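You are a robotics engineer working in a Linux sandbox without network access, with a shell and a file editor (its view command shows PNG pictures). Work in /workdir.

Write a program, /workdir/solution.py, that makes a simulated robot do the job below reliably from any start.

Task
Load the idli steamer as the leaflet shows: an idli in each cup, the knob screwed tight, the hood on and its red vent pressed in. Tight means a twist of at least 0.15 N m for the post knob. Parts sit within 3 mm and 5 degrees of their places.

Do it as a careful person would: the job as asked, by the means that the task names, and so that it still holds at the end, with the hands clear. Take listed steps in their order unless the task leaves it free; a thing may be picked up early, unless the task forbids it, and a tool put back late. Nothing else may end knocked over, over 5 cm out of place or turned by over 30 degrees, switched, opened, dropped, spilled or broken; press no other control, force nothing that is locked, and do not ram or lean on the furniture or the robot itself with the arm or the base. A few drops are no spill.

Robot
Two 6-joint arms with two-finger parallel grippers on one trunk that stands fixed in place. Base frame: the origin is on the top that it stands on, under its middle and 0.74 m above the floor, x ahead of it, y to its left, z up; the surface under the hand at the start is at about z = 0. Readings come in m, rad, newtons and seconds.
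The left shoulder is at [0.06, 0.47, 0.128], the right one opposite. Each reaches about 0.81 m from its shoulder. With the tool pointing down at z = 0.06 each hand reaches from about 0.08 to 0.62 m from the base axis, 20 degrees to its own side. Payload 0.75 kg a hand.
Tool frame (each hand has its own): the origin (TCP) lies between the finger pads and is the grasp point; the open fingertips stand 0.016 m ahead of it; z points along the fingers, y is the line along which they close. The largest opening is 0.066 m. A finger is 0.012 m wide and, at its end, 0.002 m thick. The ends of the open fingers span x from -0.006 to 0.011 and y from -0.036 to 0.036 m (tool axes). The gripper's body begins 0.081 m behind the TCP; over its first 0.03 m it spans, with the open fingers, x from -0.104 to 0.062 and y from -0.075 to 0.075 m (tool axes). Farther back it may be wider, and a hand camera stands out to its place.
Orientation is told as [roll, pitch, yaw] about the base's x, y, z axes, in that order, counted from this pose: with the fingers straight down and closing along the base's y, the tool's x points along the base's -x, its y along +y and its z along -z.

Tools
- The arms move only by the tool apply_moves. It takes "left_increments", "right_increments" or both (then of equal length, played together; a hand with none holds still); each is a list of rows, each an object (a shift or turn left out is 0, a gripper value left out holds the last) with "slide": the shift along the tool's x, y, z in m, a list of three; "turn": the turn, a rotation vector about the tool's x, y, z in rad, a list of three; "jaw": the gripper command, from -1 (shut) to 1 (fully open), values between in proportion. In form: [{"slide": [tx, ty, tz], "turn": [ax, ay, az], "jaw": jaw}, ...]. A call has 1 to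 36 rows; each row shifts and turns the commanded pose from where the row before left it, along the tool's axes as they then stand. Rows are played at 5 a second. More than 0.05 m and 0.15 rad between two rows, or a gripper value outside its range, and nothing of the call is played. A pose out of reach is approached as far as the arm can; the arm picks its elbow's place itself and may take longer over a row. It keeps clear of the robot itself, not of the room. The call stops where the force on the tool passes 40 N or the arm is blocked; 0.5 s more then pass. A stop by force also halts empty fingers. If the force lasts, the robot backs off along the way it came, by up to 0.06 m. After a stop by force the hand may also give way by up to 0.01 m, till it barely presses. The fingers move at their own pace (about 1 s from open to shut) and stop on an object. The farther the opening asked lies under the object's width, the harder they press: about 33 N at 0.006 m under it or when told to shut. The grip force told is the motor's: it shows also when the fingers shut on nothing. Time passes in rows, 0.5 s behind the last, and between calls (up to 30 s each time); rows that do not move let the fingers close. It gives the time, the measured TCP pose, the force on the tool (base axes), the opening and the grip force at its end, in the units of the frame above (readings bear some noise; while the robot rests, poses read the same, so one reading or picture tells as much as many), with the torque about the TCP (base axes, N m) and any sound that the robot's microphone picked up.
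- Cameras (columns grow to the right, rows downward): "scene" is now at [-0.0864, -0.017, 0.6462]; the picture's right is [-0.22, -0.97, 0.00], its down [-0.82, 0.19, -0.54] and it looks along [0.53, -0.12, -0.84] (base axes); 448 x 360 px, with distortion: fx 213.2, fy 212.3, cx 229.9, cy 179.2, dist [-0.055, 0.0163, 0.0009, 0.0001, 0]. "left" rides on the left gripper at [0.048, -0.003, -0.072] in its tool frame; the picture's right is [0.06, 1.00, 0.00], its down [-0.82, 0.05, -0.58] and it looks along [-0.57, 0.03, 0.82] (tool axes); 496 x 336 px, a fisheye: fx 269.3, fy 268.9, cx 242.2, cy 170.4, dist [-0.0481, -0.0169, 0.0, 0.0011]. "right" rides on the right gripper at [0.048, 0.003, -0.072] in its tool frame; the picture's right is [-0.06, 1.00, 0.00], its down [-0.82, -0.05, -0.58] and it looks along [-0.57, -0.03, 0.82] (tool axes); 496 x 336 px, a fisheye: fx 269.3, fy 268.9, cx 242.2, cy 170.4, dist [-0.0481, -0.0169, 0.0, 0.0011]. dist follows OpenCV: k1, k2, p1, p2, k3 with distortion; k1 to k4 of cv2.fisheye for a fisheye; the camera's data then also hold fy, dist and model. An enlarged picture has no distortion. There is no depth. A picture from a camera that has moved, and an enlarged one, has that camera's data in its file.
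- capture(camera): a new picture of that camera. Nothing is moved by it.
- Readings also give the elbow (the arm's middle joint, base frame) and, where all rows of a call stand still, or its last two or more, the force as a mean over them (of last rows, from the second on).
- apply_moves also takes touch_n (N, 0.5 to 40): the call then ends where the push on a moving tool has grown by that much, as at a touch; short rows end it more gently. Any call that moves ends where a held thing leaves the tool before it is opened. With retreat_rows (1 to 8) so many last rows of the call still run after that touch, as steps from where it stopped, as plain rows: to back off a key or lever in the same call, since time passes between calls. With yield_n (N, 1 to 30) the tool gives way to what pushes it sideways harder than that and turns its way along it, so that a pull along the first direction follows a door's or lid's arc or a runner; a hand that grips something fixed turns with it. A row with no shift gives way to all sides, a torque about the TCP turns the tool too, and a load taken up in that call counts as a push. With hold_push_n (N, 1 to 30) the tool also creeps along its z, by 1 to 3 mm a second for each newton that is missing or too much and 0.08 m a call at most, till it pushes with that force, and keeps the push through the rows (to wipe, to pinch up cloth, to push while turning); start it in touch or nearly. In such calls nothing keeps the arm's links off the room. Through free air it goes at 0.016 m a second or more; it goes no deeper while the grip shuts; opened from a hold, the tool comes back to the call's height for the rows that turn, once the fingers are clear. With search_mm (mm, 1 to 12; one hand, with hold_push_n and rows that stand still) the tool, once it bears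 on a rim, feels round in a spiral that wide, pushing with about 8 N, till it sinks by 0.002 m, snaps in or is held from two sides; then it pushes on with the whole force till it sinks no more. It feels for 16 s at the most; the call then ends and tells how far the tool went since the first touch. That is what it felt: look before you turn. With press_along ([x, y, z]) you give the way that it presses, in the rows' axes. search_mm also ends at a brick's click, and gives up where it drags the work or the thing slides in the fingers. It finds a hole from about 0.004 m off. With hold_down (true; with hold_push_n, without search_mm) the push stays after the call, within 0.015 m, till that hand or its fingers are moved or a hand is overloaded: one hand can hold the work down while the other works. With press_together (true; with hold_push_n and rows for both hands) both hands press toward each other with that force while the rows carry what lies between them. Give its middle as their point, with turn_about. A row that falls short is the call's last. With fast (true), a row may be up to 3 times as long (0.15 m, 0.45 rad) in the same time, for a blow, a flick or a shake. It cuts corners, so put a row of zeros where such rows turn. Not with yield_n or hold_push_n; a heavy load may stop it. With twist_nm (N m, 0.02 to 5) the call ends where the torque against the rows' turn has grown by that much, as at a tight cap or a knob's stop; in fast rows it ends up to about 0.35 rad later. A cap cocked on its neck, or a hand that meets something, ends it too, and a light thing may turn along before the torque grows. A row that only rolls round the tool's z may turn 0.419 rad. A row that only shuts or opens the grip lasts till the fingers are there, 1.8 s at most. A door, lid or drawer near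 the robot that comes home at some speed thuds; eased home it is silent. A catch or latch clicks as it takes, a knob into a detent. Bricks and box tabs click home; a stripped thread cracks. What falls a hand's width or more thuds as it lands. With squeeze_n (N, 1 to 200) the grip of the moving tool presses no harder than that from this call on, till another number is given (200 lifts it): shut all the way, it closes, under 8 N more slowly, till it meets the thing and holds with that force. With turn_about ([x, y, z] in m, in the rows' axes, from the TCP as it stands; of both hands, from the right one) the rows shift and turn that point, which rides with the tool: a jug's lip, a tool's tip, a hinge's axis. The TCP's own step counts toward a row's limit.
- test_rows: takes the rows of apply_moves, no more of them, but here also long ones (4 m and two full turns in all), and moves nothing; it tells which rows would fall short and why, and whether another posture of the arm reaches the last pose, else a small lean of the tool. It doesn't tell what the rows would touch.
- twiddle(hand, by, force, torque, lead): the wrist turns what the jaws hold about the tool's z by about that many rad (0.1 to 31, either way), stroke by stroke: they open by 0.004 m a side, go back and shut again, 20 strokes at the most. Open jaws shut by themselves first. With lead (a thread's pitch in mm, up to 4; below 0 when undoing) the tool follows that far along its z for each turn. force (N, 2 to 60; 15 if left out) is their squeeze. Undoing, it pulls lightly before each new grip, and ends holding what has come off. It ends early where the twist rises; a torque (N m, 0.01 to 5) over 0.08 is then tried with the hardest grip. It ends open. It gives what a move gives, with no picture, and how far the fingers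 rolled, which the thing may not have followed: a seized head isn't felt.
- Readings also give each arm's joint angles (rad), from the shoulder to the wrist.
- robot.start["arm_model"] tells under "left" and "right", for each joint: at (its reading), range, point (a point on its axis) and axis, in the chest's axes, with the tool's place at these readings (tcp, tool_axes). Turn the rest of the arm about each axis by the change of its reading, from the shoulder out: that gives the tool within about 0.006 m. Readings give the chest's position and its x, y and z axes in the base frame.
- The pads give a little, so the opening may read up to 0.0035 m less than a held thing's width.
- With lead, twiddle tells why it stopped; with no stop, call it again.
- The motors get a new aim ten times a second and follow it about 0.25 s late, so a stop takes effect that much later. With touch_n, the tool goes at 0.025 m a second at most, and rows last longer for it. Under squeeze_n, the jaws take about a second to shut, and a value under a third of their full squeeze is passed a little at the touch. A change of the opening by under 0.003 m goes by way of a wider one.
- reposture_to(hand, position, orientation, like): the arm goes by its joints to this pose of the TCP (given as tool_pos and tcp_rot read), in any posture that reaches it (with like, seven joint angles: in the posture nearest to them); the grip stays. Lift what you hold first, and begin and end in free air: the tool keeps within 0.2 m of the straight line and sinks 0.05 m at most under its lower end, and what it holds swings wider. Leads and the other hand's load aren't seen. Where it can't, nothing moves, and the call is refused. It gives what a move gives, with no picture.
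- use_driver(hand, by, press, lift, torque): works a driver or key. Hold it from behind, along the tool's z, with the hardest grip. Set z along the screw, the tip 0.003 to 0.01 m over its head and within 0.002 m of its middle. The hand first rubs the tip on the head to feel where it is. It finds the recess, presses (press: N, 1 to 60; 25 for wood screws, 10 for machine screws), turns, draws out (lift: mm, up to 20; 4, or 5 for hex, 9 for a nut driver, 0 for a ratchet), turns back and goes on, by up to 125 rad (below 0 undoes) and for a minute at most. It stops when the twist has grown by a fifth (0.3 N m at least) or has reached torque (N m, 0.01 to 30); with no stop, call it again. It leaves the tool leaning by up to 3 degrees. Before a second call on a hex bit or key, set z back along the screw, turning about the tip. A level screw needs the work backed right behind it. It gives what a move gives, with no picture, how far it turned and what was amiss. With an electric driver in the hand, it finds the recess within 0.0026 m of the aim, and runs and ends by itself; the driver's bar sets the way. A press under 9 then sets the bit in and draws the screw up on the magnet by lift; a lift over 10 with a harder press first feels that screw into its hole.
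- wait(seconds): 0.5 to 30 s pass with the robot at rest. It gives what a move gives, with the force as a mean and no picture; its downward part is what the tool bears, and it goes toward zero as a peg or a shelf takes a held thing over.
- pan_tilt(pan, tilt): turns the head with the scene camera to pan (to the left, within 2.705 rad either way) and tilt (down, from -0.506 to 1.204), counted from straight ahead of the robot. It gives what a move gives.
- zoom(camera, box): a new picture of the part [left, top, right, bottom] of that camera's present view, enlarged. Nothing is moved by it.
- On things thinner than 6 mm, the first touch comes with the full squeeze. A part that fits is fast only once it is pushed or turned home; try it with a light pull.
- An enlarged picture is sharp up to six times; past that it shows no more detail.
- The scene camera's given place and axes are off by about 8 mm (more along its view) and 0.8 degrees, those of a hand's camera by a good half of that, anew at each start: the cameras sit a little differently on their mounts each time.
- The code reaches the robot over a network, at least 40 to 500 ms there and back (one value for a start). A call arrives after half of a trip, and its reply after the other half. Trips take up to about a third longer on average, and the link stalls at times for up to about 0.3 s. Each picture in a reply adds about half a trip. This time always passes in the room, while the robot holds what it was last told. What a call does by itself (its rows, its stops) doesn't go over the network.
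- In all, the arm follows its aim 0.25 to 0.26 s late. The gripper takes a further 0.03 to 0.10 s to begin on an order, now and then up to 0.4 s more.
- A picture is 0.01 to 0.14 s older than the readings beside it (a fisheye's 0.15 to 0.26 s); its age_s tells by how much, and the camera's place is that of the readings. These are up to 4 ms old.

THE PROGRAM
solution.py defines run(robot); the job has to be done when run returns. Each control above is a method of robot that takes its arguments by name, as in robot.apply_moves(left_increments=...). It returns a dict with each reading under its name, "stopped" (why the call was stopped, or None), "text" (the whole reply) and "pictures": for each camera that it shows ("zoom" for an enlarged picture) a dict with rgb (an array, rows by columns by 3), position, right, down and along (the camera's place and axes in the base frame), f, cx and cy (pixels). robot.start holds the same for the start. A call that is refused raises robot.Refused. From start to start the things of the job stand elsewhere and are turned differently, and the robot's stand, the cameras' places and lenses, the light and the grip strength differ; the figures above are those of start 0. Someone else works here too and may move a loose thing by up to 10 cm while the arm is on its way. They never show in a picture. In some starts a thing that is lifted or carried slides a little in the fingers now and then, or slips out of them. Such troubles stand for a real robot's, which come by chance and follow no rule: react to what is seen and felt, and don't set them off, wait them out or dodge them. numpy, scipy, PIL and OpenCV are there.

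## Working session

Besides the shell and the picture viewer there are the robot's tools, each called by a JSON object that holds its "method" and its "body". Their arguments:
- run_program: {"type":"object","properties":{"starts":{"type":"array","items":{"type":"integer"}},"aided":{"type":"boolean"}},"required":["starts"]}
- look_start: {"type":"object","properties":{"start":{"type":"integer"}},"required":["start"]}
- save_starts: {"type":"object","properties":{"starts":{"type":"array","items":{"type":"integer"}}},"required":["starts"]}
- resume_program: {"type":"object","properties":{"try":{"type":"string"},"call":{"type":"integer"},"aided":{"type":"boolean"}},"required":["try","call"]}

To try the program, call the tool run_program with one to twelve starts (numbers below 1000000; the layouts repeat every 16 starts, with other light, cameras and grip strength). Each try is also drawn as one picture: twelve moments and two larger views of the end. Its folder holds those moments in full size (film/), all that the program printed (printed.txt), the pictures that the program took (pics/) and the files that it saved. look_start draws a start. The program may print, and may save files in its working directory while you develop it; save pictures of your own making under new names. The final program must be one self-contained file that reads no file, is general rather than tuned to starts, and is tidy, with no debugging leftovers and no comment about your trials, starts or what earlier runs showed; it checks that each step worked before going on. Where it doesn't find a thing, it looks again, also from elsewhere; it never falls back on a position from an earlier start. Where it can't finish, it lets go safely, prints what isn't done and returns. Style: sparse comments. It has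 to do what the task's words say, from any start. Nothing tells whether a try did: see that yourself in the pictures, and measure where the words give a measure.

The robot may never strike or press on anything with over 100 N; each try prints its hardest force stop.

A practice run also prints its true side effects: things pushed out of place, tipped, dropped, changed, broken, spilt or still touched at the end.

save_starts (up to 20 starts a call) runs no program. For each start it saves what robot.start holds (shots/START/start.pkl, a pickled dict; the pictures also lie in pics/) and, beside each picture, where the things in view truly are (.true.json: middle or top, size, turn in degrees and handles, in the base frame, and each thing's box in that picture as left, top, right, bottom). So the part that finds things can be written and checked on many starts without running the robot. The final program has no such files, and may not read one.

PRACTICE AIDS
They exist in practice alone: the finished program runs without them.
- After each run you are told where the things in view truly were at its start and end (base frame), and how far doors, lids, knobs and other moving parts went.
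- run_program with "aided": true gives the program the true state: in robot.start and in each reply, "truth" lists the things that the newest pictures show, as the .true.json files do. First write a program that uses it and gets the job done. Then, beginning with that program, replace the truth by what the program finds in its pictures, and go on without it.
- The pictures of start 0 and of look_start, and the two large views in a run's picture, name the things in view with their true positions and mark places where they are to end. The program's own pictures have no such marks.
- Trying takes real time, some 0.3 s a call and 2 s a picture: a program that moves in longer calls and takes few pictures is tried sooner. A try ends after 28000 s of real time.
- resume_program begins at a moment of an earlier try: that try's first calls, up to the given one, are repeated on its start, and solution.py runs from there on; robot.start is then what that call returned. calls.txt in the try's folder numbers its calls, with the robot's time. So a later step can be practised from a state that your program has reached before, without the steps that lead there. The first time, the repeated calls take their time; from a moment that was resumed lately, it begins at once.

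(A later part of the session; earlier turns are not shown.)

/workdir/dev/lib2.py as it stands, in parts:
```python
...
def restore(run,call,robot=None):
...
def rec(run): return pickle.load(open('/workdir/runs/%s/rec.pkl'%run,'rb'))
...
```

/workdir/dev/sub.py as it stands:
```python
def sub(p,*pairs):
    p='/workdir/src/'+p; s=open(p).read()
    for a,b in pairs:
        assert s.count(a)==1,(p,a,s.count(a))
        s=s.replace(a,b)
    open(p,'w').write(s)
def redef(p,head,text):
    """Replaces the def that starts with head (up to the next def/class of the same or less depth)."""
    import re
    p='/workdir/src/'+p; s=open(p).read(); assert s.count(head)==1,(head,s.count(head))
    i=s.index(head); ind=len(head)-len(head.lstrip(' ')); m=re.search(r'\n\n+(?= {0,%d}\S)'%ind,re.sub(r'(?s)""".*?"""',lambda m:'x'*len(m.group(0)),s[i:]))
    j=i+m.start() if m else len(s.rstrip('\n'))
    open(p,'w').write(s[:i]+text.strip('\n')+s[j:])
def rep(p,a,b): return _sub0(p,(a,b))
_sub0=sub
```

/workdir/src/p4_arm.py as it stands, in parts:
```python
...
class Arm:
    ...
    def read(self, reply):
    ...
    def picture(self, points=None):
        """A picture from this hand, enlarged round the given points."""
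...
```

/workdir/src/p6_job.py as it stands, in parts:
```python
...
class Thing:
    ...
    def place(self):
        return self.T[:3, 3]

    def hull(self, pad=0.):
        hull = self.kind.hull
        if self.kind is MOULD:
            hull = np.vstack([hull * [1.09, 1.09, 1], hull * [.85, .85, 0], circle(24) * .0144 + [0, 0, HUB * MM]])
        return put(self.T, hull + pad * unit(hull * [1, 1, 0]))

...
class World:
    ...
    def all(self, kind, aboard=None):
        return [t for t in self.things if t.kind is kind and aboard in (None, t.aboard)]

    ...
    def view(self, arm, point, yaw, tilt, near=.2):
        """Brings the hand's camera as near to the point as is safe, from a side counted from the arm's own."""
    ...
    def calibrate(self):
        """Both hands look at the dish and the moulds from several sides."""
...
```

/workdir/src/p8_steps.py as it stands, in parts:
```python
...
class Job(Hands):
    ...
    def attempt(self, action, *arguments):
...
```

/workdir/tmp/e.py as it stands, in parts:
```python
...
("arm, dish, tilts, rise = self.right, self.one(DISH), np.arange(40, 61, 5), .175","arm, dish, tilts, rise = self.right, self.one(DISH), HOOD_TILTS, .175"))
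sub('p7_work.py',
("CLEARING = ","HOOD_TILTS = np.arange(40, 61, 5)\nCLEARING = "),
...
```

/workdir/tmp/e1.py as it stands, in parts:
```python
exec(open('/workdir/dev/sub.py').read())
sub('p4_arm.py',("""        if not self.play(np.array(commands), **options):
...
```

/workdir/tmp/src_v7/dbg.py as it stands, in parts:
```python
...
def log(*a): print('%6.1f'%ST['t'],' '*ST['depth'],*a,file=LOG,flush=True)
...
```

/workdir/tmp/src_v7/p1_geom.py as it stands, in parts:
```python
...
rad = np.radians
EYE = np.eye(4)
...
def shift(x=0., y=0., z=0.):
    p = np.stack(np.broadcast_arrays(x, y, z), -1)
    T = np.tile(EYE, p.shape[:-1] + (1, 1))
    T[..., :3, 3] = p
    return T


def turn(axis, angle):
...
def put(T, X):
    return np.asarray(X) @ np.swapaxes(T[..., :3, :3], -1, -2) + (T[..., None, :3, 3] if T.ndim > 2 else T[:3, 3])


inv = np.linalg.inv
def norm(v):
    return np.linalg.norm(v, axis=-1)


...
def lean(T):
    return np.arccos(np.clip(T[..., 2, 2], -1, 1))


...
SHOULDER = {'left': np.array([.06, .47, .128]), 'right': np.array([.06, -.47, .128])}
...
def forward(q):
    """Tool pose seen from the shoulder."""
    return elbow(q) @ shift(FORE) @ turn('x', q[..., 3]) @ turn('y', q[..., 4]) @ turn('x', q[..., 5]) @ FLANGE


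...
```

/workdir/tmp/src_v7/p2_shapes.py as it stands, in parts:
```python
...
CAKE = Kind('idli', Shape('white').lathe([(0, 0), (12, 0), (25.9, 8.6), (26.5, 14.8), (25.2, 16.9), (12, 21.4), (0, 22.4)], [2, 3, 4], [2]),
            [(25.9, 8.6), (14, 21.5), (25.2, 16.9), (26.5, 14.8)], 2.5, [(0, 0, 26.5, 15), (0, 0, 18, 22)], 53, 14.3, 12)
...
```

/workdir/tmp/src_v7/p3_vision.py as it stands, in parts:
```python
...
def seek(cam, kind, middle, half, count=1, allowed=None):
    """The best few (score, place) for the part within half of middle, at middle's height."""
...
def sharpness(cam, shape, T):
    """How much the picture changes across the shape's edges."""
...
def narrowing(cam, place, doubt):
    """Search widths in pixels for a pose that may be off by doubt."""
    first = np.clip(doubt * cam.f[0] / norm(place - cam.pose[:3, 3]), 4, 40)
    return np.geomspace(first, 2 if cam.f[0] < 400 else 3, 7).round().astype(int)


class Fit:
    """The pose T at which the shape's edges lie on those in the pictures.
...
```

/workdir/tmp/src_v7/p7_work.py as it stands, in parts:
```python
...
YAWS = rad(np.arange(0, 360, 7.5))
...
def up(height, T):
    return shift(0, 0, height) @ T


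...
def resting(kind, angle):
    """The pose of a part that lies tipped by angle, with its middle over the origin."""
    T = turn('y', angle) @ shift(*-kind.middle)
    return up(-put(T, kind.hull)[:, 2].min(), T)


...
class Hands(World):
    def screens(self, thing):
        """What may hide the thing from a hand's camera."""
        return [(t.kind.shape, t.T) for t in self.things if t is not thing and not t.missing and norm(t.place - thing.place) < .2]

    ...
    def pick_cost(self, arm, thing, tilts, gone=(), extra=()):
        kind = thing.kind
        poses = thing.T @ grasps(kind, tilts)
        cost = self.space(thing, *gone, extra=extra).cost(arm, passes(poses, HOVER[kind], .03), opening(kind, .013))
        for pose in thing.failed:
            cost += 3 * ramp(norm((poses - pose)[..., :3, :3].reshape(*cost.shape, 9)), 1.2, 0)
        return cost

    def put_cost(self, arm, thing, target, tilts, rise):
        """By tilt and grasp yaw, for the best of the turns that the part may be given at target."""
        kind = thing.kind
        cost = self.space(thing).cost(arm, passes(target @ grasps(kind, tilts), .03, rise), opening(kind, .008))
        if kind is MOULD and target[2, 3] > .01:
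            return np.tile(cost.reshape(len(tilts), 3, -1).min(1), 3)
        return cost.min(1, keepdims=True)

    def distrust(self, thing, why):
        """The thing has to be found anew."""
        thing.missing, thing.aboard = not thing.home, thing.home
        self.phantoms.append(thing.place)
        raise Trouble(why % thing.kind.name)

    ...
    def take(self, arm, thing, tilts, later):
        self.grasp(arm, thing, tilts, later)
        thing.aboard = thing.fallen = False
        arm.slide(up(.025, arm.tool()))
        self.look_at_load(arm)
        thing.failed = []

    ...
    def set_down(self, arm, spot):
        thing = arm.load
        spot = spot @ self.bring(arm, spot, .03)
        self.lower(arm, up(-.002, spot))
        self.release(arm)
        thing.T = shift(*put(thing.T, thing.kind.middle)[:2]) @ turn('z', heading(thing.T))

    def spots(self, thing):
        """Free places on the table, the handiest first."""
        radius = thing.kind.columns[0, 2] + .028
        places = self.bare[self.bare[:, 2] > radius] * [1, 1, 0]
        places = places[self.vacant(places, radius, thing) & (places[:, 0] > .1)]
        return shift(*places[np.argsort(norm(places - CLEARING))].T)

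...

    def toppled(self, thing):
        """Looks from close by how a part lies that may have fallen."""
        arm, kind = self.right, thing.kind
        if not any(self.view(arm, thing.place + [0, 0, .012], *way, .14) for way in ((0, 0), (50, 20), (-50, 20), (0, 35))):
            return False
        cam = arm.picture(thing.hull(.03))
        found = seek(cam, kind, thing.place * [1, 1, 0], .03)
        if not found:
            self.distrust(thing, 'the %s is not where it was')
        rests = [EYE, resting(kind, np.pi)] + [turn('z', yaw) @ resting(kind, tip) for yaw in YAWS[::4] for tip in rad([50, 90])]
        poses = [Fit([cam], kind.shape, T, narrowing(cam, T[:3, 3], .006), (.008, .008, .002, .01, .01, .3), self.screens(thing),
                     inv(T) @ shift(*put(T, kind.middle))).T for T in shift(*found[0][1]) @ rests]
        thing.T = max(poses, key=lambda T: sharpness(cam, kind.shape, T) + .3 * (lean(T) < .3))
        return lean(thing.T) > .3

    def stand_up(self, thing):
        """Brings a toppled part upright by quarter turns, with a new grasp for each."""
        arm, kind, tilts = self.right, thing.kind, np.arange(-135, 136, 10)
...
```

```bash
cd /workdir; for s in 222 223 224 225 226 227; do echo == $s; grep -E "DROP|TROUBLE" runs/035_start$s/dbg.txt | grep -v -E "test drop|not in the fingers" | sed -E 's/array//g; s/ +/ /g' | cut -c1-190; done
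```

```text
== 222
 187.3 DROP 0 row 32 of 48 rel [ 44.2 33.9 149.9] r 56 landed [('r 45', ([15.9, 42.1, 13.5]), 3)]
 271.5 DROP 1 row 19 of 20 rel [ 24.6 -41. 45.3] r 48 landed [('r 42', ([ 18.6, -37.3, 12. ]), 1)]
 314.3 DROP 2 row 22 of 26 rel [-45.8 -2.3 79.7] r 46 landed [('r 49', ([-48. , 0.1, 14.1]), 0)]
 397.3 !! TROUBLE the right arm was stopped: stopped in row 5 (right hand): the held thing left the tool; the commanded pose is now the measured one
 426.9 !! TROUBLE the right arm was stopped: stopped in row 5 (right hand): the held thing left the tool; the commanded pose is now the measured one
 464.4 DROP 3 row 21 of 31 rel [ 18.7 45.2 114.6] r 49 landed [('r 41', ([18.4, 36.2, 13. ]), 2)]
 502.8 DROP 4 row 18 of 21 rel [ 19.8 -48.5 66.5] r 52 landed [('r 42', ([ 18.6, -36.9, 13. ]), 2), ('r 356', ([ -23.4, -354.9, -47. ]), 0)]
 541.9 DROP 5 row 19 of 24 rel [-69.4 -28.1 61.8] r 75 landed [('r 138', ([-115.8, -73.3, -50.8]), 180), ('r 356', ([ -22.8, -355.3, -46.8]), 0)]
 562.3 !! TROUBLE the idli is not where it was
 722.6 DROP 6 row 23 of 31 rel [ 35. -94.7 73.2] r 101 landed [('r 129', ([ 66.9, -110.3, -88.9]), 154)]
 742.8 !! TROUBLE the idli is not where it was
 763.1 !! TROUBLE the idli is not where it was
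 853.6 !! TROUBLE the idli is not where it was
 876.8 !! TROUBLE the idli is not where it was
 898.1 !! TROUBLE the idli is not where it was
 931.2 !! TROUBLE the idli is not where it was
 963.0 !! TROUBLE the idli is not where it was
 994.2 !! TROUBLE the idli is not where it was
== 223
 194.8 DROP 0 row 38 of 52 rel [ 33.9 32.7 152.7] r 47 landed [('r 40', ([20. , 34.3, 10.8]), 3)]
 237.7 DROP 1 row 11 of 18 rel [ 48.8 -58. 77.9] r 76 landed [('r 45', ([ 21.8, -38.8, 12.9]), 2)]
 280.9 DROP 2 row 26 of 28 rel [-47.5 -1.6 53.8] r 48 landed [('r 44', ([-42.8, -3.9, 13.7]), 0)]
 384.1 DROP 3 row 27 of 29 rel [23.1 44.1 42.3] r 50 landed [('r 39', ([21.5, 33.1, 12.7]), 3)]
 426.5 DROP 4 row 21 of 26 rel [ 36.2 -70.1 65.8] r 79 landed [('r 123', ([ 50.6, -111.4, -46.2]), 156)]
 447.5 !! TROUBLE the idli is not where it was
 517.5 DROP 5 row 18 of 23 rel [-55.8 -4.6 86.1] r 56 landed [('r 40', ([-40. , -0.9, 13. ]), 1)]
 646.2 DROP 6 row 31 of 33 rel [ 27.1 -42.7 48.1] r 51 landed [('r 48', ([ 22.5, -42.3, 10.9]), 2)]
 699.2 !! TROUBLE the idli is not where it was
 721.8 !! TROUBLE the idli is not where it was
 755.5 !! TROUBLE the idli is not where it was
 785.6 !! TROUBLE the idli is not where it was
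 875.9 DROP 7 row 25 of 34 rel [-39. -58.9 73.2] r 71 landed [('r 108', ([-50.6, -97.4, -79.4]), 124), ('r 123', ([ 49.4, -114.4, -88.4]), 156)]
1037.8 !! TROUBLE the idli is not where it was
1063.8 !! TROUBLE the idli is not where it was
1130.1 !! TROUBLE no idli was found
1196.5 !! TROUBLE no idli was found
1262.9 !! TROUBLE no idli was found
1325.2 !! TROUBLE the idli is not where it was
1388.0 !! TROUBLE no idli was found
== 224
 180.7 !! TROUBLE the idli is not where it was
 228.5 DROP 0 row 32 of 34 rel [29.7 40.6 50.6] r 50 landed [('r 41', ([24.8, 33.1, 12.3]), 3)]
 273.3 DROP 1 row 28 of 29 rel [ 20.2 -41.9 41.7] r 47 landed [('r 45', ([ 20.3, -39.5, 13.7]), 2)]
 314.0 DROP 2 row 17 of 20 rel [-47.7 2.1 73.6] r 48 landed [('r 43', ([-42.5, 0.7, 13.7]), 0)]
 412.4 DROP 3 row 31 of 32 rel [ 20.8 -41. 40.9] r 46 landed [('r 48', ([ 19.5, -43.5, 10.7]), 3)]
 489.8 DROP 4 row 17 of 19 rel [ 22.4 -44.2 63.8] r 50 landed [('r 44', ([ 20.6, -38.7, 12.9]), 2)]
 530.5 DROP 5 row 19 of 24 rel [-49.6 -4. 89.2] r 50 landed [('r 43', ([-42.3, 1.8, 13.8]), 0)]
 585.2 !! TROUBLE the fingers did not get round the mould
 719.7 DROP 6 row 24 of 30 rel [ 26.6 -59.7 78.7] r 65 landed [('r 54', ([ 22.6, -49.5, 12.8]), 7)]
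 794.4 DROP 7 row 18 of 22 rel [25.5 19.9 78.5] r 32 landed [('r 42', ([22.3, 33.8, 12.3]), 0)]
 836.4 DROP 8 row 25 of 26 rel [-51. 6.1 42.9] r 51 landed [('r 41', ([-40.9, 2.3, 14.5]), 0)]
== 225
 86.4 !! TROUBLE something was moved while the cameras were checked
 258.6 DROP 0 row 24 of 37 rel [ 68.2 22.4 104.4] r 72 landed [('r 50', ([47.8, 13.3, 19. ]), 3)]
 341.0 DROP 1 row 15 of 22 rel [ 53.7 -64.6 98.2] r 84 landed [('r 82', ([ 53.9, -62.4, 19.8]), 2)]
 415.5 DROP 2 row 19 of 26 rel [-41.2 -37.6 77.4] r 56 landed [('r 52', ([-37. , -35.8, 20.1]), 1)]
 543.3 DROP 3 row 24 of 29 rel [ 19. 43.7 112.2] r 48 landed [('r 45', ([27.1, 35.3, 12. ]), 1)]
 578.9 DROP 4 row 20 of 23 rel [ 23.4 -48.3 66.8] r 54 landed [('r 43', ([ 24. , -35.1, 13.3]), 2)]
 612.5 DROP 5 row 18 of 21 rel [-50. -10.1 64.6] r 51 landed [('r 42', ([-40.8, 2.1, 13.6]), 0)]
 626.8 !! TROUBLE an idli does not sit in its cup
 658.0 !! TROUBLE the right arm was stopped: stopped in row 5 (right hand): the held thing left the tool; the commanded pose is now the measured one
 773.3 DROP 6 row 24 of 27 rel [ 26.8 -43.8 67.7] r 51 landed [('r 46', ([ 23.2, -39.2, 11.1]), 4)]
 833.3 !! TROUBLE the right arm was stopped: stopped in row 12 (right hand): the held thing left the tool; the commanded pose is now the measured one
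 897.6 DROP 8 row 23 of 27 rel [-48.5 -2. 73.7] r 49 landed [('r 43', ([-42. , -0.9, 12.6]), 0)]
== 226
 210.8 DROP 0 row 22 of 36 rel [ 71.6 15.5 103. ] r 73 landed [('r 44', ([32.1, 29.7, 15.9]), 19)]
 314.9 DROP 1 row 19 of 20 rel [ 27.4 -43.1 41.1] r 51 landed [('r 47', ([ 21.5, -41. , 12.7]), 2)]
 359.1 DROP 2 row 14 of 20 rel [-51.2 -19.7 86. ] r 55 landed [('r 43', ([-41.9, -0.6, 14. ]), 0)]
 466.7 DROP 3 row 22 of 33 rel [ 53.5 -23.4 129.9] r 58 landed [('r 112', ([103.5, -41.9, -51.7]), 0)]
 570.3 DROP 4 row 22 of 23 rel [ 26.3 -44.4 42.9] r 52 landed [('r 46', ([ 20.9, -40.9, 12. ]), 2), ('r 111', ([103.9, -40.9, -52. ]), 0)]
 646.0 DROP 5 row 17 of 20 rel [-51.9 -5.8 68.5] r 52 landed [('r 44', ([-42.4, -0.8, 13.6]), 0), ('r 111', ([104.6, -40.8, -51.4]), 0)]
 784.7 DROP 6 row 21 of 23 rel [ 22.8 -43.3 50.7] r 49 landed [('r 46', ([ 19.2, -42. , 11.8]), 4), ('r 111', ([103.2, -42. , -93.2]), 0)]
 859.9 DROP 7 row 27 of 32 rel [-75. 0.7 74.3] r 75 landed [('r 115', ([-113.5, 12.2, -88.1]), 152), ('r 110', ([103.5, -41.8, -94.1]), 0)]
 885.9 !! TROUBLE the idli is not where it was
 948.6 !! TROUBLE an idli does not sit in its cup
1008.1 !! TROUBLE the idli is not where it was
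1072.6 DROP 8 row 19 of 30 rel [54.8 9.9 88.2] r 56 landed [('r 146', ([145.4, -15. , -92.1]), 180)]
== 227
 199.5 DROP 0 row 40 of 52 rel [ 30.6 40.9 156.9] r 51 landed [('r 40', ([23.8, 31.4, 12.2]), 2)]
 238.2 DROP 1 row 17 of 21 rel [ 25.2 -45.3 103.2] r 52 landed [('r 47', ([ 23.8, -39.6, 14.4]), 2)]
 271.3 DROP 2 row 20 of 21 rel [-51.8 -0.4 41.5] r 52 landed [('r 40', ([-38.6, -2.3, 14.3]), 0)]
 287.5 !! TROUBLE an idli does not sit in its cup
 413.3 DROP 3 row 21 of 34 rel [ 51.1 -7.2 117.7] r 52 landed [('r 116', ([113.6, -24.1, -47.2]), 23)]
 460.8 !! TROUBLE the idli is not where it was
 513.0 !! TROUBLE the idli is not where it was
 568.6 DROP 4 row 16 of 25 rel [-70.1 -69.6 89.7] r 99 landed [('r 115', ([113.9, -23.2, -46.2]), 23), ('r 150', ([-118.1, -90.2, -50.2]), 180)]
 624.4 DROP 5 row 20 of 27 rel [-58.6 -55. 65.2] r 80 landed [('r 131', ([-93.8, -90. , -51.9]), 180), ('r 114', ([113.2, -23. , -47.9]), 23)]
 654.7 !! TROUBLE the fingers did not get round the idli
 827.9 DROP 6 row 22 of 28 rel [-40.6 -54.7 72.8] r 68 landed [('r 112', ([-75.5, -82.4, -93.9]), 180), ('r 116', ([113.5, -24.4, -89.9]), 20)]
 900.0 DROP 7 row 31 of 36 rel [-47.8 -7.7 76.9] r 48 landed [('r 115', ([113.4, -24.1, -90.3]), 19), ('r 43', ([-42.6, -3.1, 11.7]), 2)]
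 933.6 !! TROUBLE there is no room to grasp the idli
 990.2 !! TROUBLE the idli is not where it was
1021.1 !! TROUBLE the idli is not where it was
1054.2 !! TROUBLE the idli is not where it was
1087.8 !! TROUBLE the idli is not where it was
1141.8 !! TROUBLE the idli is not where it was
1157.8 !! TROUBLE there is no room to grasp the idli
```

```bash
cd /workdir; dev/lg 035 222 "DROP 6" 400 150 | grep -v -E "snapshot|> survey|detect dish|> recover|go right at \[ 300. -470|steamer \[|orange|green|draw_steamer|> search|> fill" | awk '/_sight white/{n++; if(n>2) next} !/_sight white/{n=0} 1' | head -70
```

```text
 722.6    DROP 6 row 23 of 31 rel [ 35.  -94.7  73.2] r 101 landed [('r 129', array([  66.9, -110.3,  -88.9]), 154)]
 722.6    !! TROUBLE test drop
 724.8   > put_aside right
 724.8    !! TROUBLE the idli is not in the fingers
 737.4     go right at [ 331.1 -106.1  245.3] yaw 53 tilt -5 off [ 0.7  0.7 -4.5]
 737.4    f162_search_mould white share 0.20/0.12 n 81 at [ 348.8 -179.4  111.4] moved [-1.3  1.5  0.7] lean 2.7 turned 0.0
 737.4    f163_search_mould white share 0.38/0.22 n 87 at [403.5 -47.7 112.8] moved [1.4 0.7 2.1] lean 4.5 turned 0.0
 737.4   > take right idli[ 403. -225.    0.]  
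 742.8    go right at [ 399.3 -235.4   75.4] yaw 67 tilt 10 off [1.6 0.3 0.6]
 742.8    f164_sight white share 0.44/0.34 n 88 at [ 399.  -224.7   -0.4] moved [-1.5 -0.3 -0.4] lean 1.2 turned -0.0
 742.8    f165_sight white share 0.44/0.35 n 87 at [ 401.  -225.4   -0. ] moved [-2.4  0.1 -0. ] lean 0.4 turned -0.0
 742.8    !! TROUBLE the idli is not where it was
 756.8     go right at [ 331.9 -105.7  244.1] yaw 53 tilt -5 off [ 1.7  1.  -3.5]
 756.8    f173_search_mould white share 0.21/0.13 n 82 at [ 349.6 -178.5  111.6] moved [-0.2  0.6  0.3] lean 0.3 turned 0.0
 756.8    f174_search_mould white share 0.43/0.29 n 87 at [399.5 -47.3 113.1] moved [ 0.2 -0.6  1.8] lean 2.2 turned 0.0
 756.8   > take right idli[ 404. -226.    0.]  
 763.1    go right at [ 414.6 -225.5   75.4] yaw -0 tilt -10 off [-2.5 -0.8  1. ]
 763.1    f175_sight white share 0.47/0.41 n 79 at [ 400.9 -221.3    0.5] moved [ 0.9 -0.   0.5] lean 0.6 turned 0.0
 763.1    f176_sight white share 0.39/0.35 n 79 at [ 400.6 -222.3   -0.2] moved [-3.3  3.3 -0.2] lean 0.2 turned 0.0
 763.1    !! TROUBLE the idli is not where it was
 777.0     go right at [ 331.6 -105.6  244.6] yaw 53 tilt -5 off [ 0.3 -0.  -2.4]
 777.0    f184_search_mould white share 0.54/0.33 n 87 at [400.5 -46.4 111. ] moved [ 1.1 -0.6  0.8] lean 2.7 turned 0.0
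 777.0    f185_search_mould white share 0.20/0.13 n 89 at [ 349.3 -179.   110.2] moved [-1.4  1.8 -0.1] lean 1.4 turned -0.0
 777.0   > take right idli[ 231. -266.    0.]  
 782.0    go right at [ 228.7 -255.7   75.4] yaw 104 tilt -10 off [ 2.7 -0.8  2.5]
 782.0    f186_sight white share 0.97/0.97 n 79 at [ 226.9 -263.3    5.2] moved [ 0.3 -2.1  5.2] lean 0.6 turned 0.0
 791.5    look_at_load slid 0.9 middle in tool [ 0.4  0.1 11.6] rot [10.5  0.2] F [-0.5 -0.7 -3.4] w 51.6
 797.1   go right at [ 354.  -148.4  168.4] yaw 89 tilt -11 off [-2.7  1.1  2. ]
 797.1   look_at_load slid 0.1 middle in tool [ 0.3  0.1 11.6] rot [10.5  0.2] F [0.5 0.3 1.7] w 51.6
 805.2    look_at_load slid 0.2 middle in tool [ 0.4  0.1 11.6] rot [10.8  0.4] F [-2.  -2.1 -1.6] w 51.6
 805.2   aim off [-0.7  0.4 -0.1] [ 0.6  0.3 -0. ] F [-2.  -2.1 -1.6] w 51.6
 809.0   f192_sight white share 1.00/1.00 n 79 at [ 350.1 -146.8  104.3] moved [-0.1 -0.6 -0.9] lean 3.5 turned -0.0
 809.0   > take right idli[ 404. -226.    0.]  
 816.3    go right at [ 410.4 -234.1   75.4] yaw -53 tilt -10 off [1.3 1.1 1.7]
 816.3    f193_sight white share 0.84/0.83 n 79 at [ 399.8 -222.     1.1] moved [-0.2  1.7  1.1] lean 2.2 turned -0.0
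 816.3    f194_sight white share 0.84/0.83 n 79 at [ 399.8 -222.     1.1] moved [-4.   3.5  1.1] lean 2.2 turned -0.0
 833.7      ## apply_moves stopped in row 1 (right hand): the held thing left the tool; the commanded pose is now the measured one stopped in row 1 (r
 833.7    !! TROUBLE the idli is not in the fingers
 847.8     go right at [ 331.2 -106.1  245.8] yaw 53 tilt -5 off [ 0.4  2.8 -2. ]
 847.8    f203_search_mould white share 0.32/0.26 n 60 at [ 357.9 -178.8  111.2] moved [ 0.4 -0.8  0.1] lean 1.9 turned -0.0
 847.8    f204_search_mould white share 0.51/0.34 n 87 at [400.  -45.8 112.2] moved [-0.7  0.5  1.1] lean 2.1 turned 0.0
 847.8   > take right idli[ 380. -211.    0.]  
 853.6    go right at [ 390.8 -229.2   72.6] yaw 120 tilt 20 off [-1.4  0.7 -0.6]
 853.6    f205_sight white share 0.38/0.25 n 87 at [ 363.1 -213.3   -0.2] moved [-0.1 -1.  -0.2] lean 0.9 turned 0.0
 853.6    f206_sight white share 0.39/0.22 n 82 at [ 406.8 -230.1    1.2] moved [0.4 0.9 1.2] lean 0.5 turned 0.0
 853.6    !! TROUBLE the idli is not where it was
 869.2     go right at [ 330.4 -103.7  244.4] yaw 54 tilt -5 off [-0.2  4.8  0.2]
 869.2    f215_search_mould white share 0.37/0.26 n 62 at [ 356.2 -176.   113.3] moved [-0.4 -1.1  1.9] lean 1.0 turned -0.0
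 869.2    f216_search_mould white share 0.54/0.30 n 87 at [400.7 -43.6 110.7] moved [ 1.7  0.5 -0.7] lean 1.6 turned 0.0
 869.2   > take right idli[ 380. -211.    0.]  
 876.8    go right at [ 379.9 -236.9   70.5] yaw -90 tilt -25 off [-3.5 -3.  -0.6]
 876.8    f217_sight white share 0.37/0.35 n 67 at [ 367.7 -210.1    2.3] moved [-0.2  1.2  2.3] lean 0.4 turned -0.0
 876.8    f218_sight white share 0.41/0.21 n 66 at [ 402.  -238.2   -0.9] moved [ 1.6 -0.  -0.9] lean 0.2 turned 0.0
 876.8    !! TROUBLE the idli is not where it was
 891.5     go right at [ 330.3 -103.9  244.8] yaw 54 tilt -5 off [ 0.6  1.7 -4. ]
 891.5    f228_search_mould white share 0.31/0.26 n 54 at [ 356.8 -178.4  112.2] moved [-0.7 -0.3  0.4] lean 0.8 turned 0.0
 891.5    f229_search_mould white share 0.53/0.27 n 88 at [401.1 -47.9 113.8] moved [ 0.3 -0.6  2. ] lean 3.2 turned 0.0
 891.5   > take right idli[ 379. -211.    0.]  
 898.1    go right at [ 401.8 -223.7   70.5] yaw 150 tilt 25 off [2.5 0.7 2.5]
 898.1    f230_sight white share 0.44/0.22 n 78 at [ 359.1 -212.2   -0.3] moved [ 1.  -1.1 -0.3] lean 1.0 turned 0.0
 898.1    f231_sight white share 0.22/0.11 n 88 at [ 399.7 -232.6   -0.3] moved [-0.8  2.2 -0.3] lean 0.3 turned -0.0
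 898.1    !! TROUBLE the idli is not where it was
 907.6      detect idli 1 of 3 [(array([ 219.7, -454.3]), np.float64(1.0))]
 914.8     go right at [ 330.5 -103.8  245.2] yaw 54 tilt -5 off [ 1.5  3.  -0.6]
 914.8    f240_search_mould white share 0.37/0.30 n 54 at [ 357.4 -179.4  112.1] moved [ 0.2 -0.   0.5] lean 1.5 turned -0.0
 914.8    f241_search_mould white share 0.55/0.34 n 85 at [399.5 -45.9 113.1] moved [-0.9  0.9  1.4] lean 2.8 turned 0.0
 919.7      detect idli 1 of 3 [(array([ 219.8, -454.3]), np.float64(1.0))]
 926.1   go right at [ 384.9 -205.9  179.3] yaw 39 tilt -10 off [-0.9  0.4 -3. ]
 926.1     detect idli 2 of 5 [(array([ 367.9, -209. ]), np.float64(0.78))]
 926.1   > take right idli[ 368. -209.    0.]  
```

```bash
cd /workdir; f=runs/035_start222/fits; g=runs/035_start223/fits; grep -E "_sight white|TROUBLE" runs/035_start223/dbg.txt | grep -B8 "not where" | grep _sight | awk '{if($1!=t)print $1,$2; t=$1}' | tr '\n' ' '; echo;  grep -E "_sight white|TROUBLE" runs/035_start227/dbg.txt | grep -B8 "not where" | grep _sight | awk '{if($1!=t)print $1,$2; t=$1}' | tr '\n' ' '; python3 view.py 4 380 1.2 $f/f164* $f/f175* $f/f193* $f/f205* $f/f217* $f/f230* $f/f162*
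```

```text
447.5 f081_sight 692.6 f154_sight 699.2 f155_sight 721.8 f166_sight 755.5 f178_sight 785.6 f189_sight 1037.8 f223_sight 1063.8 f235_sight 1325.2 f258_sight 
460.8 f153_sight 513.0 f165_sight 990.2 f317_sight 1021.1 f329_sight 1054.2 f341_sight 1087.8 f353_sight 1141.8 f365_sight 
```

View /workdir/tmp/v.png

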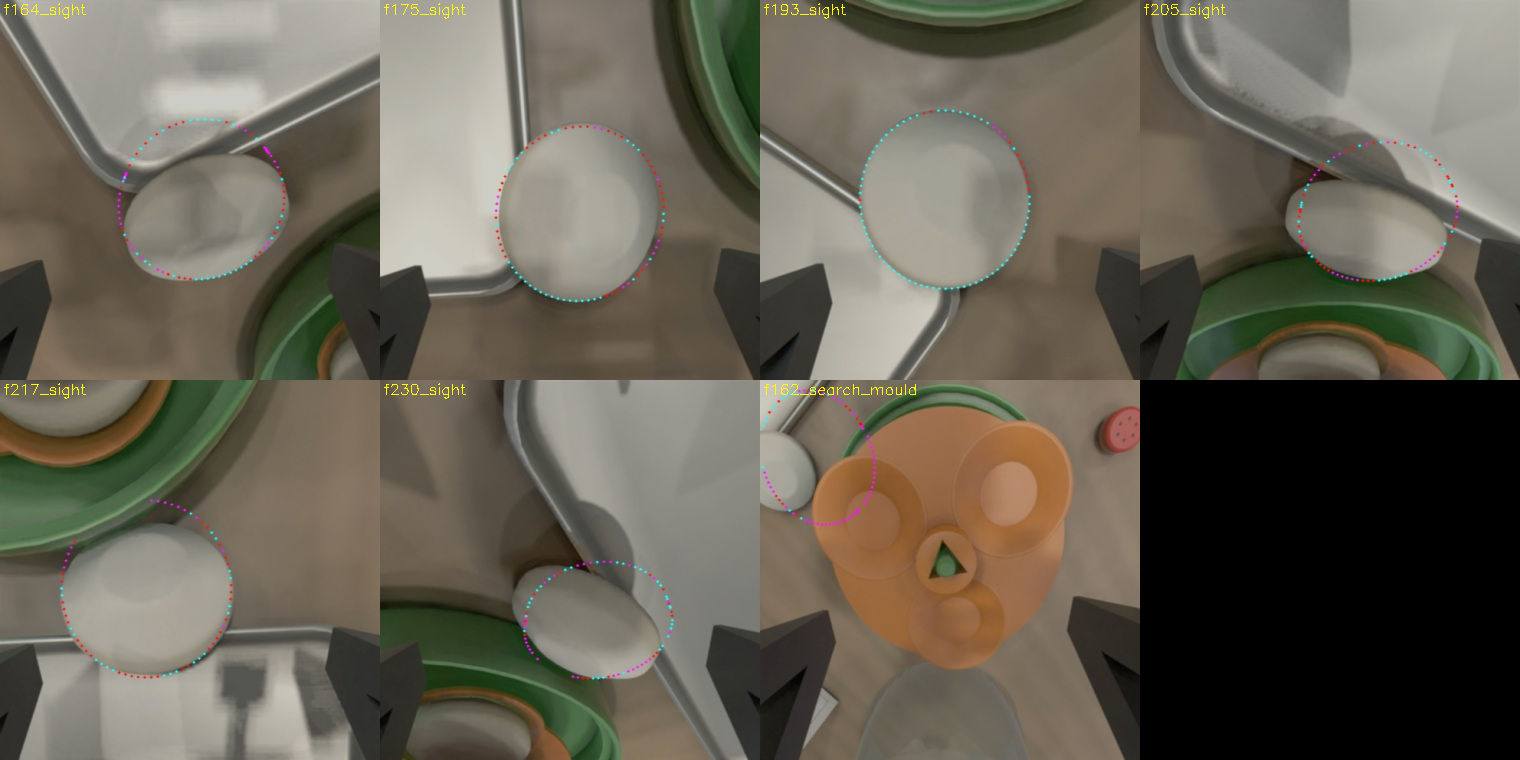

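```bash
cd /workdir; cat > dev/k21.py <<'E'
exec(open('/workdir/dev/lib2.py').read())
import re
tot=0
for d in sorted(glob.glob('/workdir/runs/0[0-9][0-9]_start*')):
    run=os.path.basename(d)
    if not os.path.exists(d+'/rec.pkl') or not os.path.exists(d+'/dbg.txt'): continue
    L=open(d+'/dbg.txt').read().split('\n')
    n=sum('take right idli' in l for l in L); tot+=n
    if not any('left the tool' in l for l in L): continue
    try: R=rec(run)
    except Exception as e: continue
    C=[c for c in R['calls'] if c['side']=='right']
    for l in L:
        if '##' in l and 'left the tool' in l:
            t=float(l.split()[0]); k=min(range(len(C)),key=lambda i:abs(C[i]['t']-t)); c=C[k]
            if c['load']!='idli': print(run,t,c['load'],re.search(r'row \d+',l).group(0),c['who'][-5:-2]); continue
            T=shift(*SHOULDER['right'])@forward(c['q']); T0=shift(*SHOULDER['right'])@forward(C[k-1]['q'])
            nxt=[tr for cc,tr in R['truth'] if cc>c['call']][:8]
            I=[x for tr in nxt for x in tr if x['name']=='idli']; D=[x for tr in nxt for x in tr if x['name']=='steamer dish']
            odd=sorted({(tuple(np.round(x['centre'],2)),x['tilt']) for x in I if x['tilt']>10})
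            print(run,t,'idli',re.search(r'row \d+',l).group(0),c['who'][-4:-2],'at',(T[:3,3]*1000).round(),'came %.0f'%(1000*norm((T-T0)[:3,3])),'r',D and round(1000*norm(T[:2,3]-D[0]['centre'][:2])),[o[1] for o in odd])
print(tot)
E
python3 dev/k21.py | cut -c1-170
```

```text
011_start19 382.5 None row 6 ['<module>', 'run', 'DEV']
015_start103 150.3 idli row 8 ['go', 'follow'] at [181. -76. 121.] came 75 r 149 []
015_start106 455.1 idli row 2 ['go', 'follow'] at [ 501. -389.   51.] came 3 r 236 []
015_start106 583.5 idli row 5 ['slide', 'follow'] at [ 152. -184.   49.] came 24 r 248 []
015_start107 195.5 idli row 11 ['go', 'follow'] at [ 326. -225.   78.] came 145 r 115 []
018_start112 457.5 idli row 13 ['go', 'follow'] at [ 132. -212.  198.] came 151 r 269 []
018_start115 586.1 idli row 5 ['slide', 'follow'] at [ 297. -362.   56.] came 27 r 246 []
022_start116 1100.6 hood row 15 ['bring', 'go', 'follow']
022_start131 433.5 idli row 11 ['go', 'follow'] at [209. -69. 197.] came 149 r 147 []
022_start131 670.1 idli row 5 ['slide', 'follow'] at [ -12. -308.   51.] came 26 r 407 []
022_start139 318.9 idli row 5 ['go', 'follow'] at [253. -31.  55.] came 90 r 152 []
022_start139 408.1 idli row 5 ['go', 'follow'] at [190.  35.  59.] came 92 r 242 []
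032_start1039 866.6 hood row 8 ['bring', 'go', 'follow']
033_start1018 911.6 hood row 2 ['take', 'slide', 'follow']
034_start1022 571.0 idli row 8 ['go', 'follow'] at [ 126. -352.  165.] came 117 r 316 []
034_start1030 184.3 idli row 36 ['go', 'follow'] at [353. -68. 197.] came 199 r 51 []
035_start222 397.3 idli row 5 ['follow', 'follow'] at [ 230. -264.   55.] came 24 r 183 []
035_start222 426.9 idli row 5 ['follow', 'follow'] at [ 310. -467.   55.] came 25 r 360 []
035_start222 833.7 None row 1 ['fill_cup', 'take', 'grasp']
035_start225 658.0 idli row 5 ['follow', 'follow'] at [ 372. -101.  110.] came 18 r 45 []
035_start225 833.3 idli row 12 ['follow', 'follow'] at [ 267. -321.  206.] came 151 r 199 []
702
```

```bash
cd /workdir; cp -r src tmp/src_v8; grep -n "snapshot" runs/035_start222/dbg.txt | awk '$2>530 && $2<745' | tr '\n' ' '; cat > dev/k22.py <<'E'
exec(open('/workdir/dev/lib2.py').read())
job=restore('035_start222',int(sys.argv[1])); arm=job.right
tilts=np.arange(-180,181,5)
t=job.all(CAKE,aboard=False)[0]
spot=job.spots(t)[0]; print(spot[:3,3])
for name,T in (('flipped',spot@resting(CAKE,np.pi)),('flipped+2',up(.002,spot@resting(CAKE,np.pi))),('upright',spot)):
    c=job.pick_cost(arm,Thing(CAKE,T),tilts,[t]).min(1); print(name,[(int(a),round(float(b),1)) for a,b in zip(tilts,c) if np.isfinite(b) and 30<=abs(a)<=150])
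for ang in (60,70,75):
  for h in (0,.004):
    c=np.min([job.put_cost(arm,t,up(h,T),tilts,.03) for T in spot@turn('z',YAWS[::4])@resting(CAKE,rad(ang))],0)[:,0]
    print(ang,h,[(int(a),round(float(b),1)) for a,b in zip(tilts,c) if np.isfinite(b) and 105<=abs(a)])
E
python3 dev/k22.py $(ls runs/035_start222/snap | sed 's/.pkl//' | sort -n | sed -n 20p)
```

```text
332: 541.9  snapshot 314 334: 543.7   snapshot 315 348: 557.8  snapshot 325 362: 562.3  snapshot 327 375: 576.1  snapshot 338 393: 612.2  snapshot 363 403: 615.9  snapshot 365 456: 697.7  snapshot 411 469: 722.6  snapshot 426 471: 724.8   snapshot 427 485: 737.4  snapshot 437 498: 742.8  snapshot 439 [0.25 0.01 0.  ]
flipped [(-150, 2.9), (-145, 5.6), (-140, 11.1), (-135, 22.5), (135, 19.4), (140, 1.6), (145, 0.0), (150, 0.0)]
flipped+2 [(-150, 0.1), (-145, 0.1), (-140, 0.3), (-135, 0.6), (-130, 0.9), (-125, 1.6), (135, 15.9), (140, 1.6), (145, 0.0), (150, 0.0)]
upright [(-50, 10.1), (-45, 5.8), (-40, 0.5), (-35, 0.0), (-30, 0.0), (30, 0.1), (35, 0.1), (40, 0.1), (45, 0.2), (50, 0.2), (55, 0.4), (60, 5.0)]
60 0 [(-110, 1.9), (-105, 0.1), (105, 0.1), (110, 0.2), (115, 0.2), (120, 0.2), (125, 3.5)]
60 0.004 [(-110, 1.0), (-105, 0.1), (105, 0.1), (110, 0.2), (115, 0.2), (120, 0.2), (125, 1.3), (130, 20.3)]
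70 0 [(-120, 4.1), (-115, 0.1), (-110, 0.1), (-105, 0.0), (105, 0.1), (110, 0.1), (115, 0.1), (120, 0.2), (125, 0.2), (130, 0.2), (135, 2.7)]
70 0.004 [(-120, 1.5), (-115, 0.1), (-110, 0.1), (-105, 0.0), (105, 0.1), (110, 0.1), (115, 0.1), (120, 0.2), (125, 0.2), (130, 0.2), (135, 1.0), (140, 13.3)]
75 0 [(-125, 3.3), (-120, 0.1), (-115, 0.1), (-110, 0.0), (-105, 0.0), (105, 0.0), (110, 0.1), (115, 0.1), (120, 0.1), (125, 0.2), (130, 0.2), (135, 0.2), (140, 2.6)]
75 0.004 [(-125, 1.7), (-120, 0.1), (-115, 0.1), (-110, 0.0), (-105, 0.0), (105, 0.0), (110, 0.1), (115, 0.1), (120, 0.1), (125, 0.2), (130, 0.2), (135, 0.2), (140, 1.0), (145, 12.3)]
```

```bash
cd /workdir; cat > tmp/e2.py <<'E'
exec(open('/workdir/dev/sub.py').read())
redef('p7_work.py','    def toppled(','''    def toppled(self, thing):
        """Looks from close by how a part lies that may have fallen; an idli shows which side is up only from low down."""
        arm, kind = self.right, thing.kind
        ways = [(yaw, 55) for yaw in (0, 50, -50, 100, -100) if kind is CAKE] + [(0, 0), (50, 20), (-50, 20), (0, 35)]
        if not any(self.view(arm, thing.place + [0, 0, .012], *way, .14) for way in ways):
            return False
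        cam = arm.picture(thing.hull(.03))
        found = seek(cam, kind, thing.place * [1, 1, 0], .03)
        if not found:
            self.distrust(thing, 'the %s is not where it was')
        tips, play = (rad([25, 55]), .1) if kind is CAKE else (rad([50, 90]), .01)
        rests = [EYE, resting(kind, np.pi)] + [turn('z', yaw) @ resting(kind, tip) for yaw in YAWS[::4] for tip in tips]
        poses = [Fit([cam], kind.shape, T, narrowing(cam, T[:3, 3], .006), (.008, .008, .002, play, play, .3), self.screens(thing),
                     inv(T) @ shift(*put(T, kind.middle))).T for T in shift(*found[0][1]) @ rests]
        thing.T = max(poses, key=lambda T: sharpness(cam, kind.shape, T) + .3 * (lean(T) < .3))
        return lean(thing.T) > .3
''')
E
python3 tmp/e2.py; cat > dev/x41.py <<'E'

def DEV(robot):
    job=Job(robot); job.calibrate(); arm=job.right; out=[]
    def shots(t,flipped):
        for yaw in (0,50,-50,100,-100):
            if job.view(arm,t.place*[1,1,0]+[0,0,.012],yaw,55,.14):
                cam=arm.picture(Thing(CAKE,shift(*t.place[:2])).hull(.03))
                tr=min([x for x in ST['truth'] if x['name']=='idli'],key=lambda x:norm(np.array(x['centre'][:2])-t.place[:2]),default=None)
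                out.append(dict(cam=(cam.rgb.astype(np.float16),cam.blind,cam.pose,cam.f,cam.centre,cam.model,cam.k),place=t.place.copy(),truth=tr,screens=[(x.kind.name,x.T) for x in job.things if x is not t and norm(x.place-t.place)<.2]))
                log('SHOT',yaw,tr and (tr['centre'],tr['tilt']))
                if sum(norm(o['place']-t.place)<.001 for o in out)>=2: break
    I=job.all(CAKE)
    for t in I[:7]: job.attempt(shots,t,0)
    tilts=np.arange(-55,56,5); n=0
    def flip(t):
        pick=job.pick_cost(arm,t,tilts); options=[]
        for spot in job.spots(t)[:48:16]:
            for T in spot@turn('z',YAWS[::4])@resting(CAKE,rad(105)):
                options.append((job.put_cost(arm,t,T,tilts,.03),T))
        later,goal=min(options,key=lambda o:(pick+o[0]).min()); log('FLIP cost',(pick+later).min())
        job.take(arm,t,tilts,later); job.set_down(arm,goal); shots(t,1)
    for t in sorted(I,key=lambda t:job.pick_cost(arm,t,np.array([-50,50])).min())[:3]:
        if not job.attempt(flip,t): job.attempt(job.recover)
    pickle.dump(out,open('shots.pkl','wb'))
E
./build.sh dev/x41.py
```

```text
  2040  12984 106817 solution.py
```

{"method": "run_program", "body": {"starts": [228,229,230,231], "aided": true}}

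```text
start 228: the program ran to its end; ended at 347 s after 137 calls; force stops 0; side effects: none; picture: runs/036_start228/film.png
truly, at the start (base frame, m): steamer dish middle [0.375, -0.11, 0.079], turned -90.0 degrees; idli mould middle [0.279, 0.06, 0.021], turned -90.0 degrees; idli middle [0.058, -0.322, 0.011], turned -55.0 degrees; idli middle [0.258, -0.412, 0.015], turned -57.0 degrees; idli middle [0.153, -0.352, 0.011], turned -173.0 degrees; idli mould middle [0.3, 0.217, 0.021], turned -55.0 degrees; idli middle [0.51, -0.208, 0.011], turned -8.0 degrees; idli middle [0.287, -0.277, 0.015], turned 163.0 degrees; idli middle [0.394, -0.276, 0.015], turned 161.0 degrees; idli mould middle [0.465, 0.227, 0.021], turned -110.0 degrees; idli middle [0.519, -0.429, 0.011], turned 66.0 degrees; idli middle [0.52, -0.297, 0.011], turned 71.0 degrees; idli middle [0.419, -0.461, 0.015], turned 2.0 degrees; steamer hood middle [0.51, 0.05, 0.088], turned -90.0 degrees; post knob middle [0.144, -0.24, 0.011], turned 142.0 degrees; steam vent middle [0.529, -0.145, 0.012], turned -178.0 degrees
truly, at the end (base frame, m): steamer dish middle [0.375, -0.11, 0.079], turned -90.0 degrees; idli mould middle [0.279, 0.06, 0.021], turned -90.0 degrees; idli middle [0.058, -0.322, 0.011], turned -55.0 degrees; idli middle [0.262, -0.408, 0.015], turned -52.0 degrees; idli middle [0.137, -0.304, 0.011], turned -174.0 degrees; idli mould middle [0.3, 0.217, 0.021], turned -55.0 degrees; idli middle [0.51, -0.208, 0.011], turned -8.0 degrees; idli middle [0.279, -0.271, 0.015], turned 168.0 degrees; idli middle [0.386, -0.261, 0.015], turned 166.0 degrees; idli mould middle [0.465, 0.227, 0.021], turned -110.0 degrees; idli middle [0.14, -0.01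, 0.011], turned 172.0 degrees; idli middle [0.126, 0.096, 0.011], turned 128.0 degrees; idli middle [0.106, -0.15, 0.011], turned 106.0 degrees; steamer hood middle [0.51, 0.05, 0.088], turned -90.0 degrees; post knob middle [0.144, -0.24, 0.011], turned 142.0 degrees; steam vent middle [0.529, -0.145, 0.012], turned -178.0 degrees
shots: no clear way for the right arm
shots: no clear way for the right arm

start 229: the program ran to its end; ended at 313 s after 146 calls; force stops 0; side effects: none; picture: runs/036_start229/film.png
truly, at the start (base frame, m): steamer dish middle [0.375, -0.16, 0.079], turned -90.0 degrees; idli mould middle [0.279, 0.01, 0.021], turned -90.0 degrees; idli middle [0.245, -0.327, 0.015], turned -89.0 degrees; idli middle [0.219, -0.496, 0.016], turned -56.0 degrees; idli middle [0.099, -0.174, 0.011], turned -145.0 degrees; idli mould middle [0.3, 0.167, 0.021], turned -55.0 degrees; idli middle [0.398, -0.335, 0.015], turned -149.0 degrees; idli middle [0.167, -0.294, 0.013], turned -114.0 degrees; idli middle [0.316, -0.453, 0.015], turned -84.0 degrees; idli mould middle [0.467, 0.193, 0.021], turned -97.0 degrees; idli middle [0.509, -0.406, 0.011], turned 97.0 degrees; idli middle [0.408, -0.472, 0.015], turned -101.0 degrees; idli middle [0.511, -0.536, 0.011], turned -57.0 degrees; steamer hood middle [0.51, 0.0, 0.088], turned -90.0 degrees; post knob middle [0.23, -0.152, 0.011], turned -37.0 degrees; steam vent middle [0.522, -0.194, 0.012], turned -12.0 degrees
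truly, at the end (base frame, m): steamer dish middle [0.375, -0.16, 0.079], turned -90.0 degrees; idli mould middle [0.279, 0.01, 0.021], turned -90.0 degrees; idli middle [0.245, -0.327, 0.015], turned -89.0 degrees; idli middle [0.219, -0.496, 0.016], turned -56.0 degrees; idli middle [0.099, -0.174, 0.011], turned -145.0 degrees; idli mould middle [0.3, 0.167, 0.021], turned -55.0 degrees; idli middle [0.143, 0.093, 0.011], turned -160.0 degrees; idli middle [0.167, -0.294, 0.013], turned -114.0 degrees; idli middle [0.316, -0.453, 0.015], turned -84.0 degrees; idli mould middle [0.467, 0.193, 0.021], turned -97.0 degrees; idli middle [0.167, 0.009, 0.011], turned -24.0 degrees; idli middle [0.408, -0.472, 0.015], turned -101.0 degrees; idli middle [0.19, -0.077, 0.011], turned -158.0 degrees; steamer hood middle [0.51, 0.0, 0.088], turned -90.0 degrees; post knob middle [0.23, -0.152, 0.011], turned -37.0 degrees; steam vent middle [0.522, -0.194, 0.012], turned -12.0 degrees
shots: no clear way for the right arm
flip: no room to put the idli down
flip: the idli has slid too far in the fingers

start 230: the program ran to its end; ended at 255 s after 103 calls; force stops 0; side effects: none; picture: runs/036_start230/film.png
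truly, at the start (base frame, m): steamer dish middle [0.325, -0.11, 0.079], turned -90.0 degrees; idli mould middle [0.229, 0.06, 0.021], turned -90.0 degrees; idli middle [0.308, -0.277, 0.015], turned 50.0 degrees; idli middle [0.084, -0.164, 0.011], turned 148.0 degrees; idli middle [0.014, -0.262, 0.011], turned -161.0 degrees; idli mould middle [0.25, 0.217, 0.021], turned -55.0 degrees; idli middle [0.459, -0.258, 0.011], turned 5.0 degrees; idli middle [0.29, -0.365, 0.015], turned -90.0 degrees; idli middle [0.393, -0.442, 0.015], turned -118.0 degrees; idli mould middle [0.42, 0.244, 0.021], turned -102.0 degrees; idli middle [0.445, -0.35, 0.013], turned -29.0 degrees; idli middle [0.135, -0.305, 0.013], turned 71.0 degrees; idli middle [0.472, -0.108, 0.011], turned 14.0 degrees; steamer hood middle [0.46, 0.05, 0.088], turned -90.0 degrees; post knob middle [0.076, -0.071, 0.011], turned -108.0 degrees; steam vent middle [0.155, -0.077, 0.012], turned -151.0 degrees
truly, at the end (base frame, m): steamer dish middle [0.325, -0.11, 0.079], turned -90.0 degrees; idli mould middle [0.229, 0.06, 0.021], turned -90.0 degrees; idli middle [0.308, -0.277, 0.015], turned 50.0 degrees; idli middle [0.084, -0.164, 0.011], turned 148.0 degrees; idli middle [0.014, -0.262, 0.011], turned -161.0 degrees; idli mould middle [0.25, 0.217, 0.021], turned -55.0 degrees; idli middle [0.459, -0.258, 0.011], turned 5.0 degrees; idli middle [0.29, -0.365, 0.015], turned -90.0 degrees; idli middle [0.393, -0.442, 0.015], turned -118.0 degrees; idli mould middle [0.42, 0.244, 0.021], turned -102.0 degrees; idli middle [0.123, 0.09, 0.011], turned 35.0 degrees; idli middle [0.135, -0.305, 0.013], turned 71.0 degrees; idli middle [0.472, -0.108, 0.011], turned 14.0 degrees; steamer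 hood middle [0.46, 0.05, 0.088], turned -90.0 degrees; post knob middle [0.076, -0.071, 0.011], turned -108.0 degrees; steam vent middle [0.155, -0.077, 0.012], turned -151.0 degrees
shots: no clear way for the right arm
shots: no clear way for the right arm
flip: no clear way for the right arm
recover: the right arm was stopped: out of reach
flip: the right arm was stopped: out of reach
recover: the right arm was stopped: out of reach

start 231: the program ran to its end; ended at 89 s after 46 calls; force stops 0; side effects: none; picture: runs/036_start231/film.png
truly, at the start (base frame, m): steamer dish middle [0.325, -0.11, 0.079], turned -90.0 degrees; idli mould middle [0.229, 0.06, 0.021], turned -90.0 degrees; idli middle [0.325, -0.452, 0.015], turned 159.0 degrees; idli middle [0.182, -0.068, 0.011], turned -178.0 degrees; idli middle [0.012, -0.227, 0.011], turned -124.0 degrees; idli mould middle [0.25, 0.217, 0.021], turned -55.0 degrees; idli middle [0.467, -0.32, 0.011], turned -25.0 degrees; idli middle [0.29, -0.365, 0.015], turned -90.0 degrees; idli middle [0.194, -0.426, 0.015], turned 74.0 degrees; idli mould middle [0.415, 0.227, 0.021], turned -110.0 degrees; idli middle [0.101, -0.181, 0.011], turned 64.0 degrees; idli middle [0.446, -0.416, 0.013], turned -23.0 degrees; idli middle [0.298, -0.283, 0.015], turned -170.0 degrees; steamer hood middle [0.46, 0.05, 0.088], turned -90.0 degrees; post knob middle [0.083, -0.078, 0.011], turned -36.0 degrees; steam vent middle [0.336, 0.06, 0.012], turned 33.0 degrees
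truly, at the end (base frame, m): steamer dish middle [0.387, -0.133, 0.079], turned -89.0 degrees; idli mould middle [0.229, 0.06, 0.021], turned -90.0 degrees; idli middle [0.325, -0.452, 0.015], turned 159.0 degrees; idli middle [0.182, -0.068, 0.011], turned -178.0 degrees; idli middle [0.012, -0.227, 0.011], turned -124.0 degrees; idli mould middle [0.25, 0.217, 0.021], turned -55.0 degrees; idli middle [0.467, -0.32, 0.011], turned -25.0 degrees; idli middle [0.29, -0.365, 0.015], turned -90.0 degrees; idli middle [0.194, -0.426, 0.015], turned 74.0 degrees; idli mould middle [0.415, 0.227, 0.021], turned -110.0 degrees; idli middle [0.101, -0.181, 0.011], turned 64.0 degrees; idli middle [0.446, -0.416, 0.013], turned -23.0 degrees; idli middle [0.298, -0.283, 0.015], turned -170.0 degrees; steamer hood middle [0.46, 0.05, 0.088], turned -90.0 degrees; post knob middle [0.083, -0.078, 0.011], turned -36.0 degrees; steam vent middle [0.336, 0.06, 0.012], turned 33.0 degrees
EXC      ~~~~~~~~~~~~~^^
  File "solution.py", line 1933, in g
    try: r=f(self,*a,**k)
           ~^^^^^^^^^^^^^
  File "solution.py", line 1171, in calibrate
    raise Trouble('something was moved while the cameras were checked')
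<run_path>.Trouble: something was moved while the cameras were checked
```

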